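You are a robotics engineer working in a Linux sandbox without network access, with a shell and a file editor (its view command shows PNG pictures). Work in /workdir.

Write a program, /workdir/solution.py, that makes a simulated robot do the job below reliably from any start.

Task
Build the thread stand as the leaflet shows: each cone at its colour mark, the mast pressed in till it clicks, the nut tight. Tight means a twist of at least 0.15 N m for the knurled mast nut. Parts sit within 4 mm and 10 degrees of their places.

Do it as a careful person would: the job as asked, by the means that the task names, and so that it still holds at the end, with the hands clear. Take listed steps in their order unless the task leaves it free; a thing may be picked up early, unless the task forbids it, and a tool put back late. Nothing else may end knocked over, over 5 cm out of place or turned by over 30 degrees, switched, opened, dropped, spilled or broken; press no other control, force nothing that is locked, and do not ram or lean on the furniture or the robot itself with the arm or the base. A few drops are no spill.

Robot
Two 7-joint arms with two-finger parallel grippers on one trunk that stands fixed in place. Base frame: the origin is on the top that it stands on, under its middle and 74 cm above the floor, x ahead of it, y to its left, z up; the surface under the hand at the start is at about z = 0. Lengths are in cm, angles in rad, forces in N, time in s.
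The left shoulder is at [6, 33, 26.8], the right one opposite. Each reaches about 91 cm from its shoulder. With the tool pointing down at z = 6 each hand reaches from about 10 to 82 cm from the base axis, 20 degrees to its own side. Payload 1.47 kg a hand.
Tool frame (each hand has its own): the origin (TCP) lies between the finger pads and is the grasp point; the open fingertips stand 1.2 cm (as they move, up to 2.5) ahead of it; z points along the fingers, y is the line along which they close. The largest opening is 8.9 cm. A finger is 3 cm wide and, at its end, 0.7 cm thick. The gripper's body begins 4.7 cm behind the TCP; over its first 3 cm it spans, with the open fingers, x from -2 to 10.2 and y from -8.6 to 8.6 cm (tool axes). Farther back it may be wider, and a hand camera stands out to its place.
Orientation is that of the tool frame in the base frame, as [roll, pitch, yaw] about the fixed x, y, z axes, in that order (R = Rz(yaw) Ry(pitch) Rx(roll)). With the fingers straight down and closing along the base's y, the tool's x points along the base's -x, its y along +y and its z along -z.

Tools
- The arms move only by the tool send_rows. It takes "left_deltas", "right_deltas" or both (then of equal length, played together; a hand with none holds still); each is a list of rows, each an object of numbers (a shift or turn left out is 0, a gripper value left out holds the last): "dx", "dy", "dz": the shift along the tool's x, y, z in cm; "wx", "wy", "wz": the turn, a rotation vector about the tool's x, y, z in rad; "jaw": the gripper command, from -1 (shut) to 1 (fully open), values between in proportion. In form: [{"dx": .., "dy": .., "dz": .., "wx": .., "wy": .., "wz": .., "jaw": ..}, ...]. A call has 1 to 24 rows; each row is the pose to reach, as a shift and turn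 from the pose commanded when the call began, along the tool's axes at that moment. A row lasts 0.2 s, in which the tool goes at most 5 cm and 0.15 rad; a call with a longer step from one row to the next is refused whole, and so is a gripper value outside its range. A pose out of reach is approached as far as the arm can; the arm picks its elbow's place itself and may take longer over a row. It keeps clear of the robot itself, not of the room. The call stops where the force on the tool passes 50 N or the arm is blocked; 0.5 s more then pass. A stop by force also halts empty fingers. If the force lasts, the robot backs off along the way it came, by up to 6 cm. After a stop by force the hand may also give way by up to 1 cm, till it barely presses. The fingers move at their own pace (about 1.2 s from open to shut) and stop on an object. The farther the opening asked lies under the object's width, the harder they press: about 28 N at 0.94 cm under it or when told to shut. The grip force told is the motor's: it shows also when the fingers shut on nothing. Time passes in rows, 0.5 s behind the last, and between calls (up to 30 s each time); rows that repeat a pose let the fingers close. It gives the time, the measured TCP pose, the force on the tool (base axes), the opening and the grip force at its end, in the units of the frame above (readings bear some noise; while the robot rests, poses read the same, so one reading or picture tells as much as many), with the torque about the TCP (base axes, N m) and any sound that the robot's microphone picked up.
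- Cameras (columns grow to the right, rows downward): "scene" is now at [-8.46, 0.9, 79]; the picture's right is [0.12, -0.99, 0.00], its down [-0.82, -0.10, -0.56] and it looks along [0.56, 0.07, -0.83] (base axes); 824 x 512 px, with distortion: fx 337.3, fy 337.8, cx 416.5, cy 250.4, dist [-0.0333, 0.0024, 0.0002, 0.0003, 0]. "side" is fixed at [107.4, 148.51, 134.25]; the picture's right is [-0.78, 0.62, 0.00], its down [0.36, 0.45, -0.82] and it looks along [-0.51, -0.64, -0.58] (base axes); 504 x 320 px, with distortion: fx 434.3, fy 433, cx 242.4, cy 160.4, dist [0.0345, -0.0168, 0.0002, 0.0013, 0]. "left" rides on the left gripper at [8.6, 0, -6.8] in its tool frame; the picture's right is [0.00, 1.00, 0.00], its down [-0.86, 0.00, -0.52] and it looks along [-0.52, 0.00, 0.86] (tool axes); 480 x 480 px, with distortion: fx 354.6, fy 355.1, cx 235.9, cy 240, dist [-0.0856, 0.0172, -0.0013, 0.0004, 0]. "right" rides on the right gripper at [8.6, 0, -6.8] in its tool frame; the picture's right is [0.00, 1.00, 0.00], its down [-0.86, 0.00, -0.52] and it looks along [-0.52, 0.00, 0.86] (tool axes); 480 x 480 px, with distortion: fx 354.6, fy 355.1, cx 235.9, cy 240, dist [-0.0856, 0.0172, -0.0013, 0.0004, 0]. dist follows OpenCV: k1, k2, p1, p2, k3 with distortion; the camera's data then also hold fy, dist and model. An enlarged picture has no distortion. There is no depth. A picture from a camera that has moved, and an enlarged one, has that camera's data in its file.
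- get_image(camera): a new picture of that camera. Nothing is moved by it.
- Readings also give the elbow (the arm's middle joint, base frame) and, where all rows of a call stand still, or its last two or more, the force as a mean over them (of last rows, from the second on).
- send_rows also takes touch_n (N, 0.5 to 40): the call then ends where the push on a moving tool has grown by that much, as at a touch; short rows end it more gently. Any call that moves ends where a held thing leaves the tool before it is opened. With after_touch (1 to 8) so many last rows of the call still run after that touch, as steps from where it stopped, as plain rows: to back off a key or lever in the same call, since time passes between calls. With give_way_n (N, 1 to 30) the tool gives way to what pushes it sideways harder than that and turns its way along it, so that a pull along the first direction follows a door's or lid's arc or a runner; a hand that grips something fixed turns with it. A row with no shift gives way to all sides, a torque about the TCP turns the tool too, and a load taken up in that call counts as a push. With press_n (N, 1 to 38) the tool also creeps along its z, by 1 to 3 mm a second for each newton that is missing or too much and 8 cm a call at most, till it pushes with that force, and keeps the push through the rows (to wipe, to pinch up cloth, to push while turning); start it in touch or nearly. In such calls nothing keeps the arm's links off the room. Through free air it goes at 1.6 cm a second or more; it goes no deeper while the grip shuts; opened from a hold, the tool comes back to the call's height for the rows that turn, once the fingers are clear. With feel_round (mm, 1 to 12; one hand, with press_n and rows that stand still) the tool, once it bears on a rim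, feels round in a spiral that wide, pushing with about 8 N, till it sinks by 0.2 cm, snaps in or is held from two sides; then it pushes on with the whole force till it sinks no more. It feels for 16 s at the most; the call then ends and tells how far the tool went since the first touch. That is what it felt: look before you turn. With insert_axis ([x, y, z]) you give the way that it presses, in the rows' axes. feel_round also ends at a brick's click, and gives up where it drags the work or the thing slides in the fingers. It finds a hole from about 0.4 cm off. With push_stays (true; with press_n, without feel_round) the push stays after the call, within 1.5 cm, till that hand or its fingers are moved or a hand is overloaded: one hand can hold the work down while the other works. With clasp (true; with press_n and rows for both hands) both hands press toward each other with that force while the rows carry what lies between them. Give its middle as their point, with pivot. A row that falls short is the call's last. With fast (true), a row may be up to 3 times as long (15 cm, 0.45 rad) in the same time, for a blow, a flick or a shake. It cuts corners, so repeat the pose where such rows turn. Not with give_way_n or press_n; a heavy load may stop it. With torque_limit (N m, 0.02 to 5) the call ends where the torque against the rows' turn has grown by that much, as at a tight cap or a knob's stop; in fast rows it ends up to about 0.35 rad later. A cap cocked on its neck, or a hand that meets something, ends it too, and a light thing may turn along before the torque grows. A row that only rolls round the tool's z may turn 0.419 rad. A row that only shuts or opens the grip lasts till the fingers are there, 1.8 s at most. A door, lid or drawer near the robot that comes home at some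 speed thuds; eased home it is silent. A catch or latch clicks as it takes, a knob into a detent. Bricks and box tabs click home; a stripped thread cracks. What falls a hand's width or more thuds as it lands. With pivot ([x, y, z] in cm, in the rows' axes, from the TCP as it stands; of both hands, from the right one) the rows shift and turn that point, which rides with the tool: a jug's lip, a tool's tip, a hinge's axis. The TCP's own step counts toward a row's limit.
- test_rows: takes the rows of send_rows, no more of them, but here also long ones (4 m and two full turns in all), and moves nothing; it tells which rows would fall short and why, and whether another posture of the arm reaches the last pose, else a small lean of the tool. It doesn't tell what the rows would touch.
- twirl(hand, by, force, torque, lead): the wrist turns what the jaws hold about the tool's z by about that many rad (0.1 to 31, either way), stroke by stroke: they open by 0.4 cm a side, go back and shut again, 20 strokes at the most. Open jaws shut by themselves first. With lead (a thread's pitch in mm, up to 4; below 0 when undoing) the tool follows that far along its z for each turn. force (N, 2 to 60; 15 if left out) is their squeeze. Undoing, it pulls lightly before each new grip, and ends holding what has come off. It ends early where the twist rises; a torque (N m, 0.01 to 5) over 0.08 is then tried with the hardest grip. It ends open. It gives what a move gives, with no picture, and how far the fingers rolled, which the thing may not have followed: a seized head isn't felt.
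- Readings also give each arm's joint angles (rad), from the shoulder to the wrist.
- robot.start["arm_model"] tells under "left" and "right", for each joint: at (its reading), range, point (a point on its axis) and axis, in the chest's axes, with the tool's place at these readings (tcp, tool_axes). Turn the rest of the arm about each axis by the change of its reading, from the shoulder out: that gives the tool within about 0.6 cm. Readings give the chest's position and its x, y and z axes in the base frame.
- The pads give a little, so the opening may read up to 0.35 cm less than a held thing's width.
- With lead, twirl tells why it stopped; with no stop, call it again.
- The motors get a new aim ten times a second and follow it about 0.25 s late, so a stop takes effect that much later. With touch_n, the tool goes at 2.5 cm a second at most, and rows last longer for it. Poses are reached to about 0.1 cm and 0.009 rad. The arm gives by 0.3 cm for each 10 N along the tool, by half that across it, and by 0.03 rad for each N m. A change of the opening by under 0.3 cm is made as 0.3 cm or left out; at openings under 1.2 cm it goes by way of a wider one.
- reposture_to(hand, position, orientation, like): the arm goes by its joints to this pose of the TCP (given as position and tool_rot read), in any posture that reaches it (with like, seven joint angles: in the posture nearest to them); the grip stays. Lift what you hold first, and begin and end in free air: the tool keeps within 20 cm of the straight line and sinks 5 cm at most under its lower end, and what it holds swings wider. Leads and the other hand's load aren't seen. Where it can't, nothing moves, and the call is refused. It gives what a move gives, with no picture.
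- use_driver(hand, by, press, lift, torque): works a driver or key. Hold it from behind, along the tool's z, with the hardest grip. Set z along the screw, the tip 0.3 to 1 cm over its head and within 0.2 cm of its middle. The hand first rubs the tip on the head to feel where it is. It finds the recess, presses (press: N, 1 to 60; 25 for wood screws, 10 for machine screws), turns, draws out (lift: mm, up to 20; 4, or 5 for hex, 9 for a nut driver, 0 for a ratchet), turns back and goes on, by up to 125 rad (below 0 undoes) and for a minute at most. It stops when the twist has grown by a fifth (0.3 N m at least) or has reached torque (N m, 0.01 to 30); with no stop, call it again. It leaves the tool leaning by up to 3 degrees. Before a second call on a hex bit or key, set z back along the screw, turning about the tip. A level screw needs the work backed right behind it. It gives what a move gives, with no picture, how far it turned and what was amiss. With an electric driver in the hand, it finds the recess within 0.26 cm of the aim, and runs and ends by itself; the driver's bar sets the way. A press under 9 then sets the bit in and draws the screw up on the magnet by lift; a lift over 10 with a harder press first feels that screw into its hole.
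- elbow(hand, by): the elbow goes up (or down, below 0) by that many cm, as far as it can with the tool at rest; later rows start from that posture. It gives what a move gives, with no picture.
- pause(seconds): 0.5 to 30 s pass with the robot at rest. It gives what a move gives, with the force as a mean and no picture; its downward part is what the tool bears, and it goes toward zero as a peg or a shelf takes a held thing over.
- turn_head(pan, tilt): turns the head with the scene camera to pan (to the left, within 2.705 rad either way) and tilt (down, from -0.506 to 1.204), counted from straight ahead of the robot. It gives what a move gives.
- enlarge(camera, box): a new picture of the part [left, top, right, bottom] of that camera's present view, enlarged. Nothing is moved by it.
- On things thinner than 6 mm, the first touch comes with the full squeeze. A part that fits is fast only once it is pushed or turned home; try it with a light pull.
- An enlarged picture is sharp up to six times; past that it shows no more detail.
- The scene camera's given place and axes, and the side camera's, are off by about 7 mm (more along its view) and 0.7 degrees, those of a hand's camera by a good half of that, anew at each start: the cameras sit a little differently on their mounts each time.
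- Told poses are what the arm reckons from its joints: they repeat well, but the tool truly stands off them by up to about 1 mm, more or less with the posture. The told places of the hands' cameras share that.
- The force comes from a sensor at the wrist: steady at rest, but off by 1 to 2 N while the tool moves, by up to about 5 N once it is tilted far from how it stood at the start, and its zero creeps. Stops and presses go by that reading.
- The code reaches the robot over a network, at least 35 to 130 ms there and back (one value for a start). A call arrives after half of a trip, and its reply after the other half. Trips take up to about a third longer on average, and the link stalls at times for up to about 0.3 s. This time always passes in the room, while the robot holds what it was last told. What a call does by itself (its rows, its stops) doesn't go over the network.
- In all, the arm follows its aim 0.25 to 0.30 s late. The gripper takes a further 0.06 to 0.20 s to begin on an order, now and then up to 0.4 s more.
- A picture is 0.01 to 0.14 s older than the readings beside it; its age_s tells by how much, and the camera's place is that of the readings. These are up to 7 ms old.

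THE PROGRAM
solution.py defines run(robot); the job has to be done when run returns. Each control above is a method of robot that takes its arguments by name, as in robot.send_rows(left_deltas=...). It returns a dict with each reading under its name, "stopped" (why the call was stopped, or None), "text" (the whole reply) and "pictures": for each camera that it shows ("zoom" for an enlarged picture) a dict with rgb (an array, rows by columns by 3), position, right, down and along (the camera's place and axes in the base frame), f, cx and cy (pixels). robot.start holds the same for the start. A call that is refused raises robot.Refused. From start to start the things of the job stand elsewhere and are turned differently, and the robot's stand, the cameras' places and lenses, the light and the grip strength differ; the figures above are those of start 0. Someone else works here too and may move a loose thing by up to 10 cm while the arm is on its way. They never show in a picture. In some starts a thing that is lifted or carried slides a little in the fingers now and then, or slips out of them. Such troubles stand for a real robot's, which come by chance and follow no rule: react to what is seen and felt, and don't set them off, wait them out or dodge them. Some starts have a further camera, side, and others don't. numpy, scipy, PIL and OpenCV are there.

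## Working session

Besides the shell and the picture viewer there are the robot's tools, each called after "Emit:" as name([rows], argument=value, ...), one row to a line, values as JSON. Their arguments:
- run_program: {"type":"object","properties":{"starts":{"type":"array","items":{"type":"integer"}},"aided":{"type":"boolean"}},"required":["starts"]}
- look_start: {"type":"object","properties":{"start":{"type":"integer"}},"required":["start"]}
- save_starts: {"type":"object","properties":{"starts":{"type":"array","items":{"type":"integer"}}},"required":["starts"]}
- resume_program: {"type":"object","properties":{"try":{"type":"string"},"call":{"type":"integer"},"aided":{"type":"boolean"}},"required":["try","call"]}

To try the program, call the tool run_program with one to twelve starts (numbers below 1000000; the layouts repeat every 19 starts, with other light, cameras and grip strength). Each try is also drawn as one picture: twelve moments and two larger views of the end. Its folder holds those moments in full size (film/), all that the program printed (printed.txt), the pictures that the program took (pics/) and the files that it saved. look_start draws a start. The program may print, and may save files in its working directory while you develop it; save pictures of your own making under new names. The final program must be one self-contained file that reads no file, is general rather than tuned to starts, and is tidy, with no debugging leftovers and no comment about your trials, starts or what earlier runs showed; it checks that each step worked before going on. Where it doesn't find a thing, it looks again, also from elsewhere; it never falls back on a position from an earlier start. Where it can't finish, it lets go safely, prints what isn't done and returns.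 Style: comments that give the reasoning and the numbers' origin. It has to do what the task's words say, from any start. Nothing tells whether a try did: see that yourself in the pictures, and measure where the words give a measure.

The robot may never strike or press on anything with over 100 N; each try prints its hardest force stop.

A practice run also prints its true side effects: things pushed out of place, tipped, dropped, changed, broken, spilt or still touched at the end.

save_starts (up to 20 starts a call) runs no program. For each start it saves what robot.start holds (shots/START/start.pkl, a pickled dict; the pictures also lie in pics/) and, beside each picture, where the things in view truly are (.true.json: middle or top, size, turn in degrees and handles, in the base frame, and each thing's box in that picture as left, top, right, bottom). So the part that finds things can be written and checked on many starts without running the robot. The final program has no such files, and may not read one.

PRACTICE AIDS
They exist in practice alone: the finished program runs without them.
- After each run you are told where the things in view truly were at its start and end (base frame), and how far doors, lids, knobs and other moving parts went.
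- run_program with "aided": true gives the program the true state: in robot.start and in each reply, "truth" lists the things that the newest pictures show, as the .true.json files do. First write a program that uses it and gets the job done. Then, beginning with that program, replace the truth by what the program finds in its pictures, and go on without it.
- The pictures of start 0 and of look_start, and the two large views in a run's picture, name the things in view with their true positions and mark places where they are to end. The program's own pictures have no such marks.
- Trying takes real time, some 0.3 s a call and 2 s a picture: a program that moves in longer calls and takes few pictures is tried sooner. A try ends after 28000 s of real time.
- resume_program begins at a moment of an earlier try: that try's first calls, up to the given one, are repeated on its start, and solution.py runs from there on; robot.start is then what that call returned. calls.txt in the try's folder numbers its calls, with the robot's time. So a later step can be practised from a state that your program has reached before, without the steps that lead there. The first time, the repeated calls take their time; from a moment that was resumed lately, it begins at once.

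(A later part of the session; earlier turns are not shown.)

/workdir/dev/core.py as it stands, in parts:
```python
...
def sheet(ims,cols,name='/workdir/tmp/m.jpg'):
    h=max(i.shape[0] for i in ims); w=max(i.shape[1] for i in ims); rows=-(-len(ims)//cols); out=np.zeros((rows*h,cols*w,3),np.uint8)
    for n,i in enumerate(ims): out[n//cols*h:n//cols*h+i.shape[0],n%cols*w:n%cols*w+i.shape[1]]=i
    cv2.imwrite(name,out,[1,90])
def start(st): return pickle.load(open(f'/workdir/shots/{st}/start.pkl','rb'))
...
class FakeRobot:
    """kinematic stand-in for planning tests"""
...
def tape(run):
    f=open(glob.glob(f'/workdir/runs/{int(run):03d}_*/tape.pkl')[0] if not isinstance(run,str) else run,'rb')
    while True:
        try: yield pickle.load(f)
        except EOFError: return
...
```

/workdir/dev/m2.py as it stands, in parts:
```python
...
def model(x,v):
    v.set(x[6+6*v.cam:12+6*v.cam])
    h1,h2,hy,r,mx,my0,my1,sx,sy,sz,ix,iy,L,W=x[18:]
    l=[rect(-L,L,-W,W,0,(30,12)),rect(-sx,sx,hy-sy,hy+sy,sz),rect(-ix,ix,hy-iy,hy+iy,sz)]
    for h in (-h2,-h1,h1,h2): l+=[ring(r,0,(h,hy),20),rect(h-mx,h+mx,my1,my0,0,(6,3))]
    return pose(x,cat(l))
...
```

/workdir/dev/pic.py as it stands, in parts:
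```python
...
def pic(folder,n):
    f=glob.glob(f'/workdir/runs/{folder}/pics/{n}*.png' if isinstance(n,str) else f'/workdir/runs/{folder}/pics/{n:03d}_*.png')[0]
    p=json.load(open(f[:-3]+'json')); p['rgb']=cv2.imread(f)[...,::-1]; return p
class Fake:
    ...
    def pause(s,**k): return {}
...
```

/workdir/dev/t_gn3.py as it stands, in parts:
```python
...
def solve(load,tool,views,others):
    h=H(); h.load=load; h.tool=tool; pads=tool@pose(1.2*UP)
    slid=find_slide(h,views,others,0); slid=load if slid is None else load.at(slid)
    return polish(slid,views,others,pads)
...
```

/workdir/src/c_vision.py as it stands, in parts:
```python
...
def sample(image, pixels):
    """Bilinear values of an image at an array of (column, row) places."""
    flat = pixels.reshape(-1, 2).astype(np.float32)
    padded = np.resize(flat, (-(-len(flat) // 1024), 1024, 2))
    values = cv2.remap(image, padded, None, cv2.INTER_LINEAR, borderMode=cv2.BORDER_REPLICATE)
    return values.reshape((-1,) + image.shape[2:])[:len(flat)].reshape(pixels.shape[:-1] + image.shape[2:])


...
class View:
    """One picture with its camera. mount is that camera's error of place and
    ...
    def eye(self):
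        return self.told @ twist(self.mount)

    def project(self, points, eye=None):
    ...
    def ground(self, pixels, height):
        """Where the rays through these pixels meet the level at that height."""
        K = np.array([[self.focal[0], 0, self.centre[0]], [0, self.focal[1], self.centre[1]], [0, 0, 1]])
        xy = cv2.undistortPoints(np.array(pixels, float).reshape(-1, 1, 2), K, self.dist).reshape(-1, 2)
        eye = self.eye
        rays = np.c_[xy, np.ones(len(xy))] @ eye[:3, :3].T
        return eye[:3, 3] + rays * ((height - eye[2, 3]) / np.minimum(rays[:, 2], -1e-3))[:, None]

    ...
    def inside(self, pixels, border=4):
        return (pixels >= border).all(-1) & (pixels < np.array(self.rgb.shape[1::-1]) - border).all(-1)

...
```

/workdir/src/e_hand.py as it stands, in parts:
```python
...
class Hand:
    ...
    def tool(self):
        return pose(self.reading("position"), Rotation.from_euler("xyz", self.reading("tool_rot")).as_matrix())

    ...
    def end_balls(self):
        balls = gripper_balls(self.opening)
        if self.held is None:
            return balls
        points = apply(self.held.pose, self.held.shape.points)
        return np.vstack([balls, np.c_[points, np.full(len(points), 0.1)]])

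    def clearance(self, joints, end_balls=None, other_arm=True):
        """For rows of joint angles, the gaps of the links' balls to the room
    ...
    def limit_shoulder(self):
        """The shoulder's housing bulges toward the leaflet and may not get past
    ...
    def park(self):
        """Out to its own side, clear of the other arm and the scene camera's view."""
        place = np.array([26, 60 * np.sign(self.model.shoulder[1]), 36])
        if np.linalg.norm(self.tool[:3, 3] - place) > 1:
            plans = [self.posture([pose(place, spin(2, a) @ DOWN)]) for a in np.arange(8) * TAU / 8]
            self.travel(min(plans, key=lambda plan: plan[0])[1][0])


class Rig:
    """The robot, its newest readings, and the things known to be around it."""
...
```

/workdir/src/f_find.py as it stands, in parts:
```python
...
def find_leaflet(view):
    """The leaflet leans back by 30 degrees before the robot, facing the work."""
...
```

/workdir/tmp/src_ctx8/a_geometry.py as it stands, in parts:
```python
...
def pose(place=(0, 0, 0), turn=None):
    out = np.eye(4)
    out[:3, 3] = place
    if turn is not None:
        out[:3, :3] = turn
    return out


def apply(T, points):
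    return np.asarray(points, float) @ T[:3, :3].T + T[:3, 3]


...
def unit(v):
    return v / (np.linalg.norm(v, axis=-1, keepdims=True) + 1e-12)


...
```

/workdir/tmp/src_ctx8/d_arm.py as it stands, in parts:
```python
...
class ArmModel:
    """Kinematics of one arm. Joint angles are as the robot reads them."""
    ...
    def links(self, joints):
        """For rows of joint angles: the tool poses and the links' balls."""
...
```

```bash
cd /workdir; sed -n 69,100p src/d_arm.py; ls -t dev/t_gn*.py; cat $(ls -t dev/t_gn*.py | head -1); ls -la runs/*/tape.pkl | awk '{print $5,$9}'; cat dev/ed.py
```

```text
def gripper_balls(opening):
    """Balls (x, y, z, radius) in the tool frame that fill the gripper, as
    measured in pictures of one hand from the other."""
    half, tip = opening / 2, finger_reach(opening)
    side = [(x, half + 0.35, tip - back, 0.36)
            for x in np.linspace(-1.25, 1.25, 6) for back in np.linspace(0.35, 3.85, 8)]
    side += [(x, half + 0.9, tip - back, 0.5)
             for x in (-0.35, 0.35) for back in np.linspace(1.3, 3.7, 4)]
    side += [(x, half + 1.1, tip - 4.6, 0.8) for x in (-0.8, 0, 0.8)]
    for share in np.linspace(0.2, 1, 5):
        side.append((0, half + 1.2 + 2.4 * share, tip - 4.4 - 3.2 * share, 0.95))
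        side += [(x, (half + 1.1) * (1 - share) + 2 * share, (tip - 4.6) * (1 - share) - 7.5 * share, 0.8)
                 for x in (-0.8, 0.8)]
    side += [(x, y, -5.6, 1.0) for x in (-1.3, 0, 1.3) for y in (0.5, 1.7, 2.9, 4.1)]
    side += [(0, y, z, r) for z, r in ((-7.5, 2.7), (-10, 3.2), (-12.5, 3.6)) for y in (0.9, 5.3 - r)]
    middle = [(0, 0, -16, 4.9), (9.3, 0, -8.2, 2.1), (7.2, 0, -9.7, 1.0), (5.3, 0, -11, 1.0)]
    side = np.array(side)
    return np.vstack([side, side * [1, -1, 1, 1], middle])


class ArmModel:
    """Kinematics of one arm. Joint angles are as the robot reads them."""

    def __init__(self, start, name):
        model = start["arm_model"][name]
        self.shoulder = np.add(model["point"][0], start["chest position"])
        self.limits = np.array(model["range"])
        # The left arm counts its joints about z the other way round.
        self.signs = np.where(np.arange(7) % 2, 1.0, np.sign(model["axis"][0][2]))

    def strain(self, joints):
dev/t_gn.py
dev/t_gn3.py
dev/t_gn4.py
dev/t_gn2.py
# collects the inputs of all gauge calls of the given kinds from tapes -> tmp/gauges.pkl
import sys,glob
exec(open('/workdir/dev/replay.py').read().split("if __name__")[0])
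out=[]
for path in sorted(glob.glob('/workdir/runs/0[12]*/tape.pkl')):
    if int(path.split('/')[3][:3]) not in (21,22,29): continue
    T=list(tape(path)); names=[e[1] for e in T if e[0]=='state' and e[1][:3] in sys.argv[1:]]
    print(path,names)
    for name in names:
        try: job=job_at(T,name)
        except Exception as e: print('skip',name,repr(e)); continue
        def fake(hand,views,others,margin):
            out.append((path,name,hand.load.kind,hand.load.pose.copy(),hand.tool.copy(),views,[(t.kind,t.pose) for t in others])); print('  got',name,hand.load.kind); raise End
        find_slide=fake
        try: job.next_action()()
        except End: pass
        except Exception as t: print('TROUBLE',repr(t))
def flat(v): return dict(rgb=v.rgb.astype(np.uint8),told=v.told,focal=v.focal,centre=v.centre,dist=v.dist,mount=v.mount.copy(),balls=v.balls,blockers=[(t.kind,t.pose) for t in v.blockers])
pickle.dump([(p,n,k,l,t,[flat(v) for v in vs],o) for p,n,k,l,t,vs,o in out],open('/workdir/tmp/gauges.pkl','wb'))
15019599 runs/010_start0/tape.pkl
1033345 runs/011_start0/tape.pkl
33760417 runs/012_start0/tape.pkl
13827457 runs/013_start0/tape.pkl
999590 runs/014_start0/tape.pkl
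5804915 runs/015_start0/tape.pkl
6679259 runs/016_start0/tape.pkl
55831769 runs/017_start25/tape.pkl
1909666 runs/018_start25/tape.pkl
51132969 runs/019_start31/tape.pkl
10439779 runs/020_start31/tape.pkl
57381113 runs/021_start37/tape.pkl
48374116 runs/022_start28/tape.pkl
32977654 runs/023_start40/tape.pkl
71728464 runs/024_start43/tape.pkl
5734274 runs/025_start43/tape.pkl
85480436 runs/026_start36/tape.pkl
15374239 runs/027_start36/tape.pkl
22065651 runs/028_start13/tape.pkl
46116559 runs/029_start116/tape.pkl
64521255 runs/029_start120/tape.pkl
43860590 runs/030_start124/tape.pkl
def sub(p,*pairs):
    p='/workdir/'+p; s=open(p).read()
    for a,b in pairs:
        assert s.count(a)==1,(p,a,s.count(a))
        s=s.replace(a,b)
    open(p,'w').write(s)
def redo(p,name,text):
    """replace the top-level def or method `name` by text"""
    import re
    p='/workdir/'+p; s=open(p).read()
    m=re.search(r'^( *)def '+name+r'\(.*?(?=\n+(?:\1[^\s\)]|[^\s\)])|\n*\Z)',s,re.S|re.M); assert m,name
    open(p,'w').write(s[:m.start()]+text.strip('\n')+s[m.end():])
```

```bash
cd /workdir && cat > dev/t_117.py <<'E'
exec(open('/workdir/dev/core.py').read())
import sys
for st in map(int,sys.argv[1:]):
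    robot=FakeRobot(st); rig=Rig(robot); L,R=rig.hands
    leaf=find_leaflet(rig.first_view); rig.things=[leaf]
    for h in rig.hands: h.limit_shoulder()
    print(st,'leaflet',apply(leaf.pose,leaf.shape.hull)[[0,-1]],L.tool[:3,3],L.joints,L.model.limits[0])
    old=robot.reposture_to
    def rp(hand,position,orientation,like):
        h=L if hand=='left' else R; Q=np.linspace(h.joints,like,12); c=h.clearance(Q,h.end_balls())
        print(' ',hand,np.array(like),np.array(position)); print('    min',c.min(1),c.argmin(1))
        return old(hand,position,orientation,like)
    robot.reposture_to=rp
    L.park(); R.park()
E
OMP_NUM_THREADS=1 python3 dev/t_117.py 117; python3 -c "
import cv2,numpy as np
a=cv2.imread('/workdir/runs/031_start117/pics/000_scene.png'); b=cv2.resize(cv2.imread('/workdir/runs/031_start117/pics/000_side.png'),(824,523)); cv2.imwrite('/workdir/tmp/m.jpg',np.vstack([a,b]))"
```

```text
117 leaflet [[ 28.71 -19.33   0.4 ]
 [ 13.24  22.63  25.82]] [23.38 31.44 29.62] [ 1.04 -1.31 -0.43  2.58 -0.43  1.82 -2.33] [-0.25  3.05]
  left [ 0.18 -0.74 -0.72  2.08 -0.46  1.65 -2.01] [26. 60. 36.]
    min [ 5.97  7.51  9.08 10.67 12.28 12.64 12.76 12.87 12.98 13.1  13.21  4.14] [60 60 60 60 60 62 62 62 62 62 62  1]
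  right [-0.   -0.22 -0.02  1.94 -0.03  1.43 -2.38] [ 47.26 -34.93  34.67]
    min [15.15 15.12 15.08 15.04 15.    8.08  7.81  7.54  5.91  5.45  5.01  4.6 ] [62 62 62 62 62  2  2  2  1  1  1  1]
  right [-0.77 -0.48 -0.12  2.11 -0.06  1.51 -2.44] [ 26. -60.  36.]
    min [4.6  4.23 3.89 3.61 3.38 3.21 3.1  3.06 3.09 3.19 3.35 3.58] [1 1 1 1 1 1 1 1 1 1 1 1]
```

View /workdir/tmp/m.jpg

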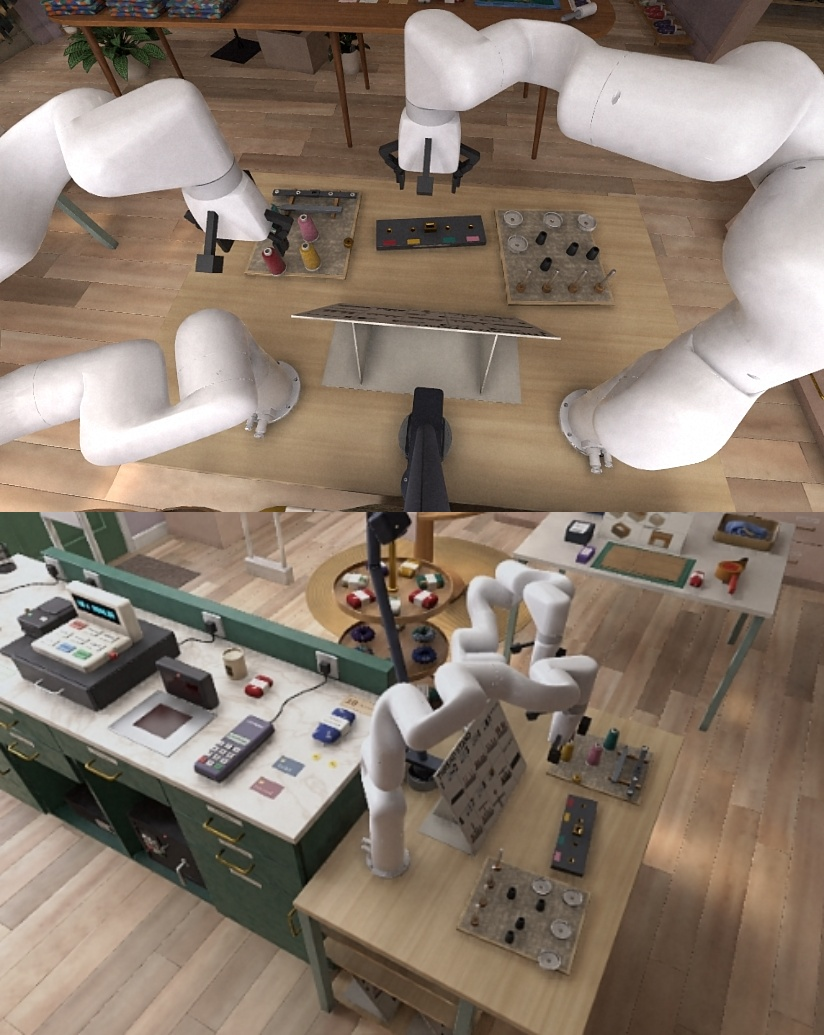

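```bash
cd /workdir && cat > solution.py <<'E'
import cv2, numpy as np
def run(robot):
    print(robot.start["text"])
    for c in ("scene","side","left"):
        p=robot.get_image(camera=c)["pictures"][c]
        cv2.imwrite(f"probe_{c}.png",np.asarray(p["rgb"],np.uint8)[...,::-1])
E
```

```text
(no output)
```

Emit:
resume_program(try="031_start117", call=1)

```text
start 117: the program ran to its end; ended at 4 s after 3 calls; force stops 0; side effects: none; picture: runs/033_start117/film.png
truly, at the start (base frame, cm): thread stand base middle [50.1, 2.6, 1.8], turned -81.0 degrees; spool pin middle [36.4, -39.7, 5.7], turned 95.0 degrees; white cone saucer middle [57.1, -40.2, 1.8], turned 175.0 degrees; black cone holder middle [41.7, -27.2, 2.9], turned -140.0 degrees; red thread cone middle [35.0, 40.1, 5.3], turned 60.0 degrees; spool pin middle [35.9, -33.3, 5.7], turned 95.0 degrees; white cone saucer middle [56.9, -30.7, 1.8], turned 167.0 degrees; black cone holder middle [47.1, -34.6, 2.9], turned 23.0 degrees; yellow thread cone middle [37.3, 31.5, 5.3], turned -61.0 degrees; spool pin middle [35.4, -26.9, 5.7], turned 95.0 degrees; white cone saucer middle [56.4, -19.9, 1.8], turned 95.0 degrees; black cone holder middle [49.8, -26.8, 2.9], turned 163.0 degrees; teal thread cone middle [48.4, 44.2, 5.3], turned -11.0 degrees; spool pin middle [34.9, -20.5, 5.7], turned 95.0 degrees; white cone saucer middle [47.9, -20.6, 1.8], turned 95.0 degrees; black cone holder middle [46.2, -39.6, 2.9], turned -32.0 degrees
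truly, at the end (base frame, cm): thread stand base middle [50.1, 2.6, 1.8], turned -81.0 degrees; spool pin middle [36.4, -39.7, 5.7], turned 95.0 degrees; white cone saucer middle [57.1, -40.2, 1.8], turned 175.0 degrees; black cone holder middle [41.7, -27.2, 2.9], turned -140.0 degrees; red thread cone middle [35.0, 40.1, 5.3], turned 60.0 degrees; spool pin middle [35.9, -33.3, 5.7], turned 95.0 degrees; white cone saucer middle [56.9, -30.7, 1.8], turned 167.0 degrees; black cone holder middle [47.1, -34.6, 2.9], turned 23.0 degrees; yellow thread cone middle [37.3, 31.5, 5.3], turned -61.0 degrees; spool pin middle [35.4, -26.9, 5.7], turned 95.0 degrees; white cone saucer middle [56.4, -19.9, 1.8], turned 95.0 degrees; black cone holder middle [49.8, -26.8, 2.9], turned 163.0 degrees; teal thread cone middle [48.4, 44.2, 5.3], turned -11.0 degrees; spool pin middle [34.9, -20.5, 5.7], turned 95.0 degrees; white cone saucer middle [47.9, -20.6, 1.8], turned 95.0 degrees; black cone holder middle [46.2, -39.6, 2.9], turned -32.0 degrees
time_s: 3.2
left_position: [27.04, 36.28, 31.81]
left_tool_rot: [-3.124, -0.028, -2.761]
left_wrist_force: [0.0, 0.1, 0.0]
left_torque: [-0.02, 0.01, 0.02]
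left_gripper_width: 8.88
left_grip_force: 0.0
left_joint angles: [0.89, -1.187, -0.527, 2.442, -0.466, 1.805, -2.203]
left_elbow: [-8.0, 54.4, 41.99]
right_position: [39.01, 3.1, 31.16]
right_tool_rot: [-3.141, 0.0, 3.141]
right_wrist_force: [0.1, 0.0, 0.0]
right_torque: [0.01, 0.01, 0.0]
right_gripper_width: 8.88
right_grip_force: 0.1
right_joint angles: [0.756, 0.033, 0.075, 1.763, -0.002, 1.347, -2.309]
right_elbow: [10.22, -28.51, 55.9]
the left upper arm leant on something, up to 51 N
chest position: [0.01, -0.02, 26.8]
chest axes: [[1.0, 0.0, 0.0], [0.0, 1.0, 0.0], [0.0, 0.0, 1.0]]
head pan, tilt: [0.093, 0.969]
hardest press of base, trunk or arm so far: 43 N
stops so far: 1
stopped (left hand): the arm was blocked; the commanded pose is now the measured one
```

```bash
cd /workdir && cp tmp/final_v1.py solution.py; python3 -c "
import cv2,numpy as np
d='/workdir/runs/033_start117/'
a=cv2.resize(cv2.imread(d+'probe_scene.png'),None,fx=1.5,fy=1.5,interpolation=cv2.INTER_CUBIC); b=cv2.resize(cv2.imread(d+'probe_side.png')[20:200,140:430],(1236,767),interpolation=cv2.INTER_CUBIC); cv2.imwrite('/workdir/tmp/m.jpg',np.vstack([a,b]))"; sed -n 100,166p src/d_arm.py; grep -h "leant" runs/*/log.txt | cut -c1-260
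```

```text
    def strain(self, joints):
        """How ill a posture suits fine work: joints near their ends, the arm
        nearly straight, the wrist straight or folded, the elbow swung out."""
        q = np.atleast_2d(joints)
        spare = np.minimum(q - self.limits[:, 0], self.limits[:, 1] - q)
        cost = 25 * (np.maximum(0.45 - spare, 0) ** 2).sum(1) + 8 * np.maximum(1.05 - q[:, 3], 0) ** 2
        cost += 8 * np.maximum(0.45 - abs(q[:, 5]), 0) ** 2 + 3 * np.maximum(abs(q[:, 5] - 0.7) - 1.5, 0) ** 2
        cost += 0.15 * q[:, 2] ** 2 + 0.05 * q[:, 4] ** 2 + 0.3 * np.maximum(abs(q[:, 0]) - 1.3, 0) ** 2
        return np.where((spare.min(1) > 0.1) & (q[:, 3] > STRETCHED + 0.2), cost, np.inf)

    def links(self, joints):
        """For rows of joint angles: the tool poses and the links' balls."""
        q = np.atleast_2d(joints) * self.signs
        turn, origin, balls = np.eye(3), np.tile(self.shoulder, (len(q), 1)), []
        for i in range(7):
            if i == 3:
                origin = origin + turn @ UPPER_ARM
            elif i == 4:
                origin = origin + turn @ FOREARM
            elif i == 6:
                origin = origin + turn @ HAND
            turn = turn @ spin(1 if i % 2 else 2, q[:, i])
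            for x, y, z, radius in LINK_BALLS.get(i + 1, ()):
                balls.append(np.c_[origin + turn @ np.array([x, y * self.signs[0], z]), np.full(len(q), radius)])
        tools = np.tile(np.eye(4), (len(q), 1, 1))
        tools[:, :3, :3], tools[:, :3, 3] = turn @ spin(2, np.pi), origin
        return tools, np.stack(balls, 1)

    def tool(self, joints):
        return self.links(joints)[0][0]

    def raised(self, joints, by):
        """The nearest posture that has the tool so much higher, if there is one."""
        found = self.postures(shifted(self.tool(joints), by * UP))
        return min(found, key=lambda q: np.linalg.norm(q - joints), default=joints)

    def postures(self, tool):
        """All postures that reach a tool pose, one family for each angle of the
        last joint. That angle fixes the wrist, its distance from the shoulder
        fixes the elbow's bend, and the elbow has to swing round to where the
        fifth axis is square to the sixth."""
        q7 = np.linspace(*self.limits[6], 141)
        R6 = tool[:3, :3] @ spin(2, np.pi - q7)
        wrist = tool[:3, 3] - R6 @ HAND - self.shoulder
        a, b = np.linalg.norm(UPPER_ARM), np.linalg.norm(FOREARM)
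        bend = ((wrist ** 2).sum(1) - a * a - b * b) / (2 * a * b)
        q4 = STRETCHED + np.arccos(np.clip(bend, -1, 1))
        span = UPPER_ARM + spin(1, q4) @ FOREARM
        slope = np.arctan2(span[:, 0], span[:, 2])
        along, sixth = unit(wrist), R6[:, :, 1]
        shared = (along * sixth).sum(1)
        across = sixth - shared[:, None] * along
        swing = -shared / np.tan(q4 - slope) / (np.linalg.norm(across, axis=1) + 1e-9)
        ok = np.tile((abs(bend) < 1) & (abs(swing) < 1), 2)
        swing = np.clip(swing, -1, 1)[:, None]
        across = unit(across)
        aside = np.sqrt(1 - swing ** 2) * np.cross(along, across)
        out = np.vstack([swing * across + aside, swing * across - aside])[ok]
        along, slope, q4, q7, R6 = (np.concatenate([v, v])[ok] for v in (along, slope, q4, q7, R6))
        R3 = np.stack([out, np.cross(along, out), along], -1) @ spin(1, -slope)
        rest = (R3 @ spin(1, q4)).transpose(0, 2, 1) @ R6
        q5, q6 = np.arctan2(-rest[:, 0, 1], rest[:, 1, 1]), np.arctan2(-rest[:, 2, 0], rest[:, 2, 2])
        q6 = np.where(q6 < -np.pi / 2 - 0.5, q6 + TAU, q6)
        found = [np.c_[np.arctan2(s * R3[:, 1, 2], s * R3[:, 0, 2]), s * np.arccos(np.clip(R3[:, 2, 2], -1, 1)),
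                       np.arctan2(s * R3[:, 2, 1], -s * R3[:, 2, 0]), q4, q5, q6, q7] for s in (1, -1)]
        q = np.vstack(found) * self.signs
        return q[((q > self.limits[:, 0]) & (q < self.limits[:, 1])).all(1)]
   #504 810.3s l send_ 24 [-5.4  -3.91 -2.69]  p [29.87 31.11 20.75] F [ 1.2  0.3 -0.4] w 3.72 24.5 stopped in row 7 (left hand): the arm was blocked (forearm on something outside); the commanded pose is now the measured one the left forearm leant on something
   #505 813.5s l send_ 24 [-46.62 -34.23 -13.94]  p [14.71 40.42 20.66] F [ 1.   0.2 -0.4] w 3.72 24.5  left hand out of reach, approached as far as the arm can: row 8 (row 8: the arm would meet the robot's body; short by 2.0 cm and 0.0 rad) the left upper arm
   #497 906.3s l send_ 24 [-8.24 -0.    4.76] {'touch_n': 4} p [ 52.55 -35.5   16.42] F [ 0.2 -0.9 -1.2] w 1.8 23.4  the left upper arm leant on something, up to 18 N
   #498 907.5s l send_ 3 [-1.03 -0.    0.59] {'touch_n': 4} p [ 52.47 -35.48  15.3 ] F [ 0.1 -0.7 -1.2] w 1.8 24.2  the left upper arm leant on something, up to 29 N
   #499 910.7s l send_ 13 [-0.82 -0.02  0.56] {'touch_n': 2.5} p [ 52.63 -35.58  14.56] F [ 0.3 -0.1 -0.2] w 1.8 24.1  the left upper arm leant on something, up to 35 N hardest press of base, trunk or arm so far: 35 N
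   #500 911.9s l send_ 1 [0. 0. 0.]  p [ 52.63 -35.56  14.51] F [ 0.1 -0.3 -0.5] w 2.84 0.1  the left upper arm leant on something, up to 35 N hardest press of base, trunk or arm so far: 35 N
   #501 913.5s l send_ 5 [ 1.73 -0.01 -1.  ]  p [ 52.61 -35.55  16.31] F [ 0.1 -0.3 -0.7] w 2.84 0.1  the left upper arm leant on something, up to 35 N hardest press of base, trunk or arm so far: 35 N
   #502 916.3s l send_ 7 [ 8.22  0.05 -4.75]  p [ 52.54 -35.59  25.54] F [ 0.4 -0.7 -0.8] w 2.84 0.1  the left upper arm leant on something, up to 14 N hardest press of base, trunk or arm so far: 35 N
```

View /workdir/tmp/m.jpg

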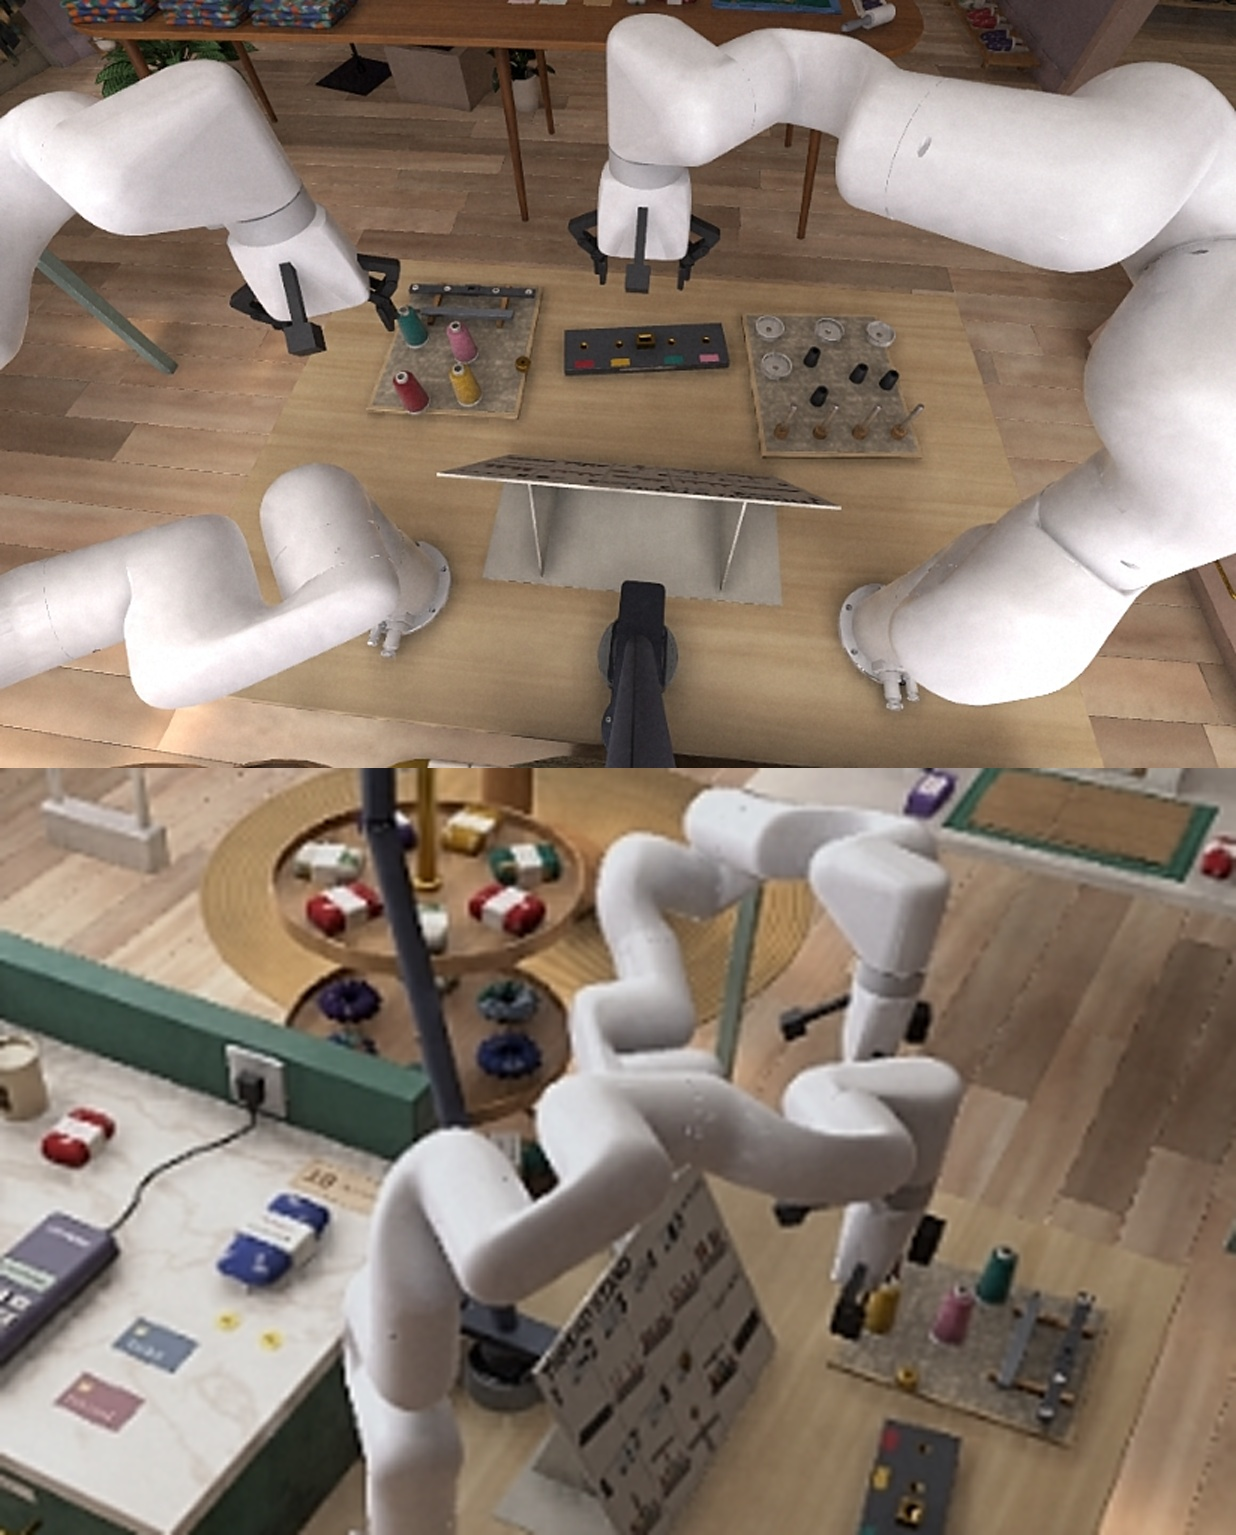

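```bash
cd /workdir && cat > solution.py <<'E'
def run(robot):
    robot.get_image(camera="side")
    for pan in (1.7,2.6,-1.7,-2.6):
        robot.turn_head(pan=pan,tilt=0.7); robot.pause(seconds=0.6); robot.get_image(camera="scene")
E
```

```text
(no output)
```

Emit:
resume_program(try="031_start117", call=6)

```text
start 117: the program ran to its end; ended at 28 s after 13 calls; force stops 0; side effects: none; picture: runs/034_start117/film.png
truly, at the start (base frame, cm): thread stand base middle [50.1, 2.6, 1.8], turned -81.0 degrees; spool pin middle [36.4, -39.7, 5.7], turned 95.0 degrees; white cone saucer middle [57.1, -40.2, 1.8], turned 175.0 degrees; black cone holder middle [41.7, -27.2, 2.9], turned -140.0 degrees; red thread cone middle [35.0, 40.1, 5.3], turned 60.0 degrees; spool pin middle [35.9, -33.3, 5.7], turned 95.0 degrees; white cone saucer middle [56.9, -30.7, 1.8], turned 167.0 degrees; black cone holder middle [47.1, -34.6, 2.9], turned 23.0 degrees; yellow thread cone middle [37.3, 31.5, 5.3], turned -61.0 degrees; spool pin middle [35.4, -26.9, 5.7], turned 95.0 degrees; white cone saucer middle [56.4, -19.9, 1.8], turned 95.0 degrees; black cone holder middle [49.8, -26.8, 2.9], turned 163.0 degrees; teal thread cone middle [48.4, 44.2, 5.3], turned -11.0 degrees; spool pin middle [34.9, -20.5, 5.7], turned 95.0 degrees; white cone saucer middle [47.9, -20.6, 1.8], turned 95.0 degrees; black cone holder middle [46.2, -39.6, 2.9], turned -32.0 degrees
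truly, at the end (base frame, cm): thread stand base middle [50.1, 2.6, 1.8], turned -81.0 degrees; spool pin middle [36.4, -39.7, 5.7], turned 95.0 degrees; white cone saucer middle [57.1, -40.2, 1.8], turned 175.0 degrees; black cone holder middle [41.7, -27.2, 2.9], turned -140.0 degrees; red thread cone middle [35.0, 40.1, 5.3], turned 60.0 degrees; spool pin middle [35.9, -33.3, 5.7], turned 95.0 degrees; white cone saucer middle [56.9, -30.7, 1.8], turned 167.0 degrees; black cone holder middle [47.1, -34.6, 2.9], turned 23.0 degrees; yellow thread cone middle [37.3, 31.5, 5.3], turned -61.0 degrees; spool pin middle [35.4, -26.9, 5.7], turned 95.0 degrees; white cone saucer middle [56.4, -19.9, 1.8], turned 95.0 degrees; black cone holder middle [49.8, -26.8, 2.9], turned 163.0 degrees; teal thread cone middle [48.4, 44.2, 5.3], turned -11.0 degrees; spool pin middle [34.9, -20.5, 5.7], turned 95.0 degrees; white cone saucer middle [47.9, -20.6, 1.8], turned 95.0 degrees; black cone holder middle [46.2, -39.6, 2.9], turned -32.0 degrees
```

```bash
cd /workdir && cp tmp/final_v1.py solution.py; ls runs/034_start117/pics; python3 -c "
import cv2,numpy as np,glob
f=sorted(glob.glob('/workdir/runs/034_start117/pics/*_scene.png'))[-4:]; print(f)
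i=[cv2.imread(x) for x in f]; cv2.imwrite('/workdir/tmp/m.jpg',np.vstack([np.hstack(i[:2]),np.hstack(i[2:])]))"; for f in $(ls runs/034_start117/pics/*_scene.json | tail -4) $(ls runs/034_start117/pics/*_side.json | tail -1); do cat $f; echo; done
```

```text
010_side.json
010_side.png
013_scene.json
013_scene.png
016_scene.json
016_scene.png
020_scene.json
020_scene.png
023_scene.json
023_scene.png
['/workdir/runs/034_start117/pics/013_scene.png', '/workdir/runs/034_start117/pics/016_scene.png', '/workdir/runs/034_start117/pics/020_scene.png', '/workdir/runs/034_start117/pics/023_scene.png']
{"position": [-17.18, 9.05, 81.31], "right": [0.9917, 0.1288, 0.0], "down": [0.0828, -0.6375, -0.766], "along": [-0.0987, 0.7596, -0.6428], "f": 362.9, "cx": 416.5, "cy": 250.4, "fy": 363.4, "dist": [-0.0333, 0.0024, 0.0002, 0.0003, 0], "model": "radial", "age_s": 0.11}
{"position": [-23.83, 4.7, 81.31], "right": [0.5155, 0.8569, 0.0], "down": [0.5508, -0.3314, -0.766], "along": [-0.6564, 0.3949, -0.6428], "f": 362.9, "cx": 416.5, "cy": 250.4, "fy": 363.4, "dist": [-0.0333, 0.0024, 0.0002, 0.0003, 0], "model": "radial", "age_s": 0.107}
{"position": [-17.16, -9.05, 81.29], "right": [-0.9919, 0.1272, 0.0], "down": [0.082, 0.639, -0.7649], "along": [-0.0973, -0.7586, -0.6442], "f": 362.9, "cx": 416.5, "cy": 250.4, "fy": 363.4, "dist": [-0.0333, 0.0024, 0.0002, 0.0003, 0], "model": "radial", "age_s": 0.118}
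{"position": [-23.82, -4.69, 81.29], "right": [-0.5143, 0.8576, 0.0], "down": [0.5524, 0.3313, -0.7649], "along": [-0.656, -0.3934, -0.6442], "f": 362.9, "cx": 416.5, "cy": 250.4, "fy": 363.4, "dist": [-0.0333, 0.0024, 0.0002, 0.0003, 0], "model": "radial", "age_s": 0.112}
{"position": [57.62, -117.1, 141.46], "right": [0.8698, 0.4934, 0.0], "down": [0.3565, -0.6284, -0.6914], "along": [-0.3412, 0.6014, -0.7224], "f": 357.9, "cx": 242.4, "cy": 160.4, "fy": 356.8, "dist": [0.0345, -0.0168, 0.0002, 0.0013, 0], "model": "radial", "age_s": 0.112}
```

View /workdir/tmp/m.jpg

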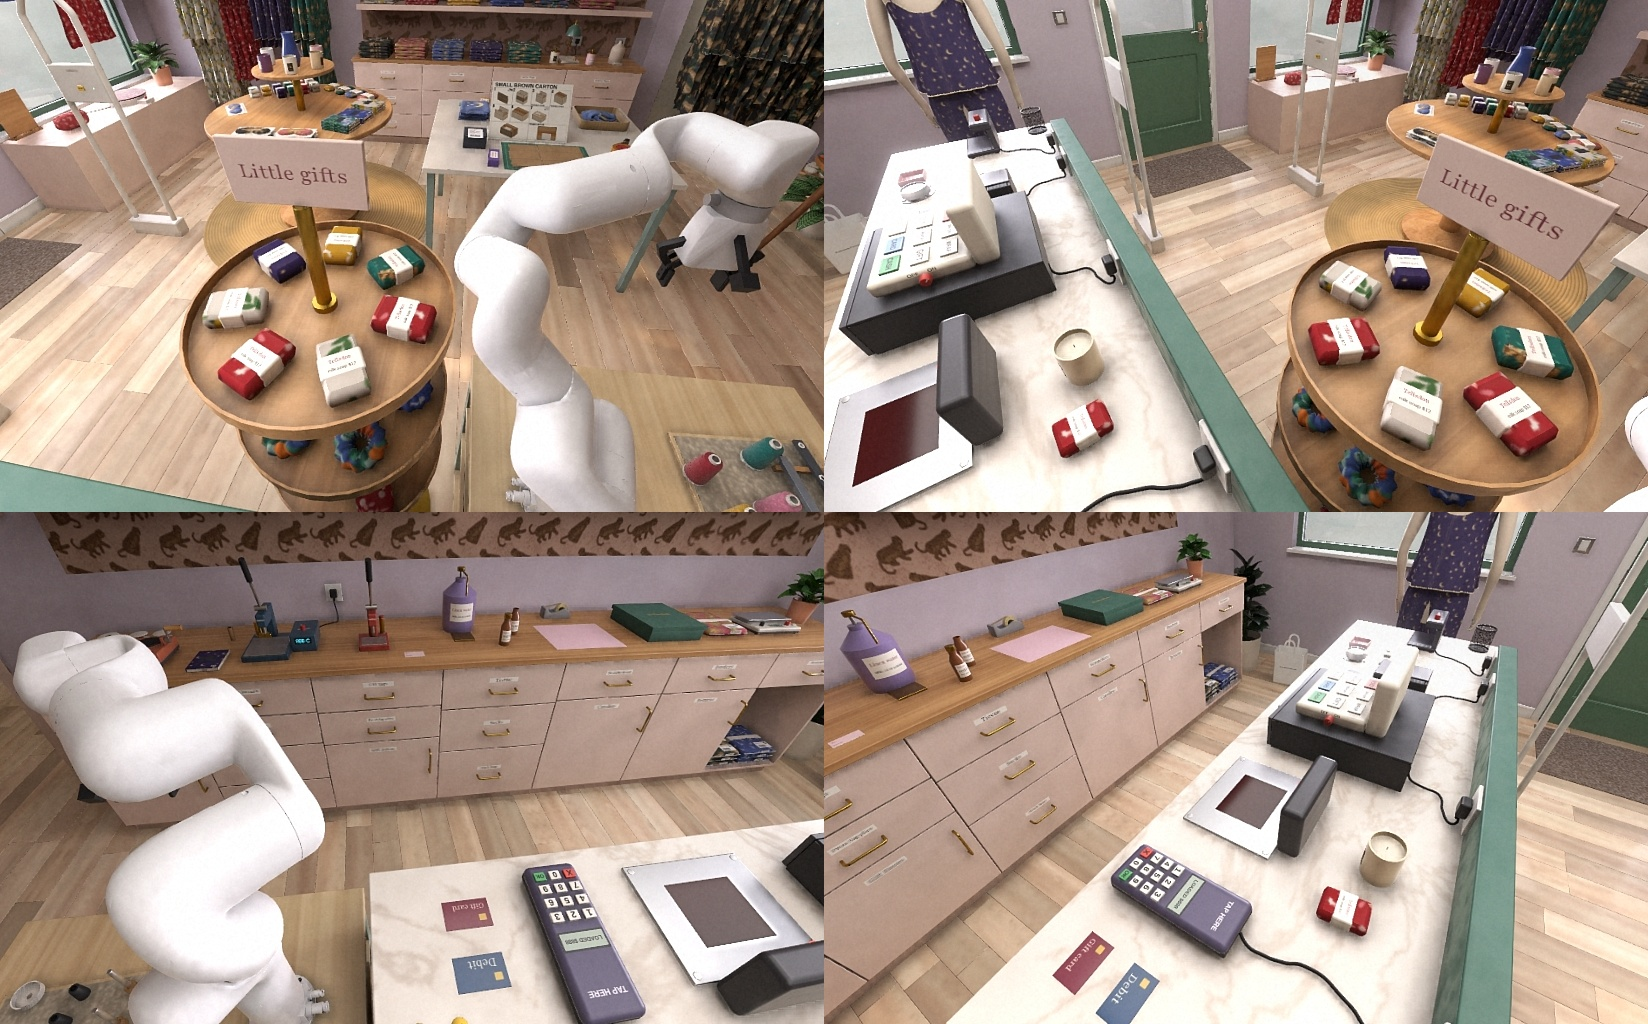

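```bash
cd /workdir && cat > dev/t_room.py <<'E'
exec(open('/workdir/dev/pic.py').read())
V=[View(pic('034_start117',n),np.zeros(6)) for n in (13,16,10,20)]
def tri(*obs):
    A=np.zeros((3,3)); b=np.zeros(3)
    for i,p in obs:
        o=V[i].eye[:3,3]; K=V[i]; xy=cv2.undistortPoints(np.array(p,float).reshape(-1,1,2),np.array([[K.focal[0],0,K.centre[0]],[0,K.focal[1],K.centre[1]],[0,0,1]]),K.dist).ravel(); d=unit(K.eye[:3,:3]@np.r_[xy,1]); P=np.eye(3)-np.outer(d,d); A+=P; b+=P@o
    return np.linalg.solve(A,b)
c=tri((0,(324,303)),(1,(605,334)),(2,(240.4,46.7))); print('pole foot',c)
rim=V[0].ground([(454,310),(181,345),(330,432),(440,360),(310,222)],c[2]+2.5); print(rim,np.linalg.norm(rim-c,axis=1))
print('sign',tri((0,(368,141)),(1,(795,205))),tri((0,(368,210)),(1,(752,280))),tri((0,(214,136)),(1,(616,134))))
print('table rear edge',V[0].ground([(474,371),(466,510)],0),V[3].ground([(364,377),(368,510)],0))
for z in (16,20): print('counter',z,V[3].ground([(370,361),(372,510)],z))
# past postures
for path in sorted(glob.glob('/workdir/runs/0[123]*/tape.pkl')):
    if int(path.split('/')[3][:3]) not in (19,21,22,26,29,30): continue
    T=[e for e in tape(path) if e[0]!='state' and not isinstance(e[2],str) and 'time_s' in e[2]]
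    out=[]
    for name in ('left','right'):
        m=ArmModel(T[0][2],name); Q=np.array([e[2][name+'_joint angles'] for e in T]); Q=np.vstack([np.linspace(a,b,6) for a,b in zip(Q,Q[1:]) if abs(a-b).max()>.01]); B=m.links(Q)[1].reshape(-1,4)
        out.append([round(float((B[:,0]-B[:,3])[(B[:,2]-B[:,3]<h)].min()),1) for h in (30,38,45,55,99)])
    print(path[14:26],out)
m=ArmModel(start(117),'left'); B=m.links(np.array([0.89,-1.187,-0.527,2.442,-0.466,1.805,-2.203]))[1][0]; print(B[:9])
for st in sorted(map(int,os.listdir('/workdir/shots'))):
    s=start(st); o=[]
    for name in ('left','right'):
        B=ArmModel(s,name).links(np.array(s[name+'_joint angles']))[1][0]; i=(B[:,0]-B[:,3]).argmin(); o.append(B[i]-[B[i,3],0,0,0])
    if min(o[0][0],o[1][0])<-9: print(st,*o)
E
OMP_NUM_THREADS=1 python3 dev/t_room.py
```

```text
pole foot [-36.71  45.69  38.02]
[[-16.17  44.43  40.52]
 [-52.34  33.39  40.52]
 [-28.83  25.12  40.52]
 [-17.54  35.81  40.52]
 [-44.83  62.92  40.52]] [20.72 20.05 22.17 21.71 19.21]
sign [-30.25  56.8   60.38] [-27.78  44.85  56.99] [-50.04  51.73  62.25]
table rear edge [[ -9.21  60.32   0.  ]
 [-10.38  30.28   0.  ]] [[-10.54 -58.24   0.  ]
 [-10.66 -30.06   0.  ]]
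counter 16 [[-13.14 -52.05  16.  ]
 [-12.54 -25.85  16.  ]]
counter 20 [[-13.39 -49.41  20.  ]
 [-12.83 -24.82  20.  ]]
019_start31/ [[-6.2, -7.4, -9.3, -12.0, -12.0], [-10.6, -14.8, -17.4, -18.7, -18.7]]
021_start37/ [[-6.3, -7.9, -9.5, -12.2, -12.2], [-13.0, -15.2, -17.6, -18.6, -18.6]]
022_start28/ [[-8.3, -8.5, -8.5, -11.9, -11.9], [-10.6, -14.9, -17.4, -18.6, -18.6]]
026_start36/ [[-12.9, -14.9, -17.4, -18.6, -18.6], [-11.8, -16.8, -18.5, -18.6, -18.6]]
029_start116 [[-10.3, -10.3, -12.9, -14.6, -14.6], [-11.8, -16.3, -17.9, -17.9, -17.9]]
029_start120 [[-11.5, -14.5, -17.5, -18.5, -18.5], [-10.8, -12.4, -17.4, -18.1, -18.1]]
030_start124 [[-11.2, -16.7, -18.2, -18.6, -18.6], [-6.2, -9.1, -11.5, -12.2, -12.2]]
[[ 6.01 32.98 26.8   5.5 ]
 [ 0.18 28.26 26.8   5.  ]
 [-2.7  32.61 29.97  5.8 ]
 [-5.69 37.1  32.68  6.2 ]
 [-0.64 41.19 32.68  6.  ]
 [-4.26 45.66 34.47  5.5 ]
 [-6.82 49.62 36.21  5.  ]
 [-7.97 54.43 41.98  5.5 ]
 [-4.1  59.27 38.71  5.  ]]
0 [-11.93  41.82  53.09   5.  ] [ -3.75 -27.17  26.81   5.  ]
3 [-11.16  39.22  32.24   6.2 ] [ -4.18 -27.58  26.78   5.  ]
4 [-9.15 38.31 35.77  6.2 ] [ -2.62 -26.42  26.8    5.  ]
6 [-10.2   36.5   35.56   6.2 ] [ -3.13 -26.75  26.82   5.  ]
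7 [-10.42  41.1   31.11   6.2 ] [ -2.95 -26.63  26.81   5.  ]
10 [-13.03  55.57  40.71   5.5 ] [ -2.91 -26.6   26.8    5.  ]
12 [-10.65  24.8   53.83   5.  ] [ -1.85 -26.06  26.78   5.  ]
14 [-11.01  40.79  30.14   6.2 ] [ -6.25 -34.99  26.8    5.  ]
17 [-9.57 36.13 36.32  6.2 ] [ -5.52 -29.09  38.83   6.2 ]
117 [-11.48  39.34  31.33   6.2 ] [ -4.14 -27.57  26.8    5.  ]
```

```bash
cd /workdir && cat > dev/t_room2.py <<'E'
exec(open('/workdir/dev/core.py').read())
ims=[]
for st in sorted(map(int,os.listdir('/workdir/shots')))[:20]:
    s=start(st); v=View(s['pictures']['scene'],np.zeros(6)); l=find_leaflet(v); print(st,l.pose[:3,3],'%.1f'%np.degrees(np.arctan2(l.pose[1,0],l.pose[0,0])),'side' in s['pictures'],end=' | ')
    # top view of the table plane around the rear edge
    X,Y=np.meshgrid(np.arange(5,-25,-.25),np.arange(80,-80,-.25),indexing='ij'); P=np.stack([X,Y,0*X],-1); at=v.project(P); im=(sample(v.rgb,at)*v.inside(at,1)[...,None])[...,::-1].astype(np.uint8).copy()
    im[60,::4]=(0,0,255); cv2.putText(im,str(st),(3,16),0,0.55,(0,0,255),2); ims.append(im)
sheet(ims,2)
E
OMP_NUM_THREADS=1 python3 dev/t_room2.py; cat dev/t_plan3.py; cat dev/t_gn4.py
```

```text
0 [27.87  2.6   0.3 ] 85.8 True | 1 [28.58  3.5   0.3 ] 87.6 True | 2 [27.8 -4.6  0.3] 89.5 True | 3 [27.53  1.74  0.3 ] 89.7 True | 4 [28.69  3.69  0.3 ] 88.7 True | 5 [27.91  3.63  0.3 ] 88.2 True | 6 [25.96 -0.92  0.3 ] 93.2 True | 7 [27.06 -0.25  0.3 ] 92.2 True | 8 [26.27 -2.13  0.3 ] 90.6 True | 9 [27.19 -4.4   0.3 ] 88.3 True | 10 [27.66  1.43  0.3 ] 94.4 True | 11 [28.61  4.94  0.3 ] 91.7 True | 12 [28.05 -2.92  0.3 ] 93.8 True | 13 [27.98  0.05  0.3 ] 93.2 True | 14 [27.9   4.39  0.3 ] 93.1 True | 15 [27.48 -4.29  0.3 ] 88.6 True | 16 [27.56 -1.98  0.3 ] 91.0 True | 17 [27.37 -0.65  0.3 ] 91.5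 True | 18 [27.84 -4.05  0.3 ] 90.7 True | 117 [28.48  1.67  0.3 ] 90.2 True | import sys
exec(open('/workdir/dev/replay.py').read().split("if __name__")[0])
for run in sys.argv[1:]:
    T=list(tape(f'/workdir/runs/{run}/tape.pkl')); log=open(f'/workdir/runs/{run}/log.txt').read()
    for name in ['1f1','5f1','12f1','14f1','17f1','18f1','19f1']:
        job=job_at(T,name); rig=job.rig; seats=job.seats(); t0=time.time()
        loose=[t for t in rig.things if t.kind in PARTS and t not in job.stand]; parts=[t for t in loose if t.kind==job.step.kind]
        p=plan_next(rig,parts,seats,loose); s=best_seat(p.hand,p.seats,p.grasp); m=p.hand.model
        q=p.hand.posture([s.tool,between(s.tool,s.hover,.5),s.hover])[1][1]
        hid=behind(np.vstack([m.links(q)[1][0],carried(m.tool(q),ROUGH_GRIPPER[[0,1,6,7]])]),specks(s.part)[:,:3]+(s.hover-s.tool)[:3,3]/2,rig.first_view.eye[:3,3]).mean()
        old=log.split('== checkpoint '+name)[1].split('plan ')[1].split('\n')[0]
        print(run[4:],name,p.pick.part.kind,p.hand.name,'%.1f'%p.cost,'direct' if p.seats is seats else 'detour',untwist(p.grasp.tool),'z',s.tool[:3,2],'hid %.2f'%hid,'%.0fs'%(time.time()-t0),'| old',old.split(']',1)[1],flush=True)
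exec(open('/workdir/dev/t_gn3.py').read().split("rng=")[0])
ims=[]
for name,load,tool,views,others in gauges():
    if name in('start37 17f1','start116 4f1'):
        t=solve(load,tool,views,others); print(name,[support(x,[v],others) for x in (load,t) for v in views],tool[:3,3],tool[:3,2])
        for x in (load,t): ims+=[crop(v,[x],x.middle,x.shape.radius*1.15,500,name) for v in views]
sheet(ims,4)
```

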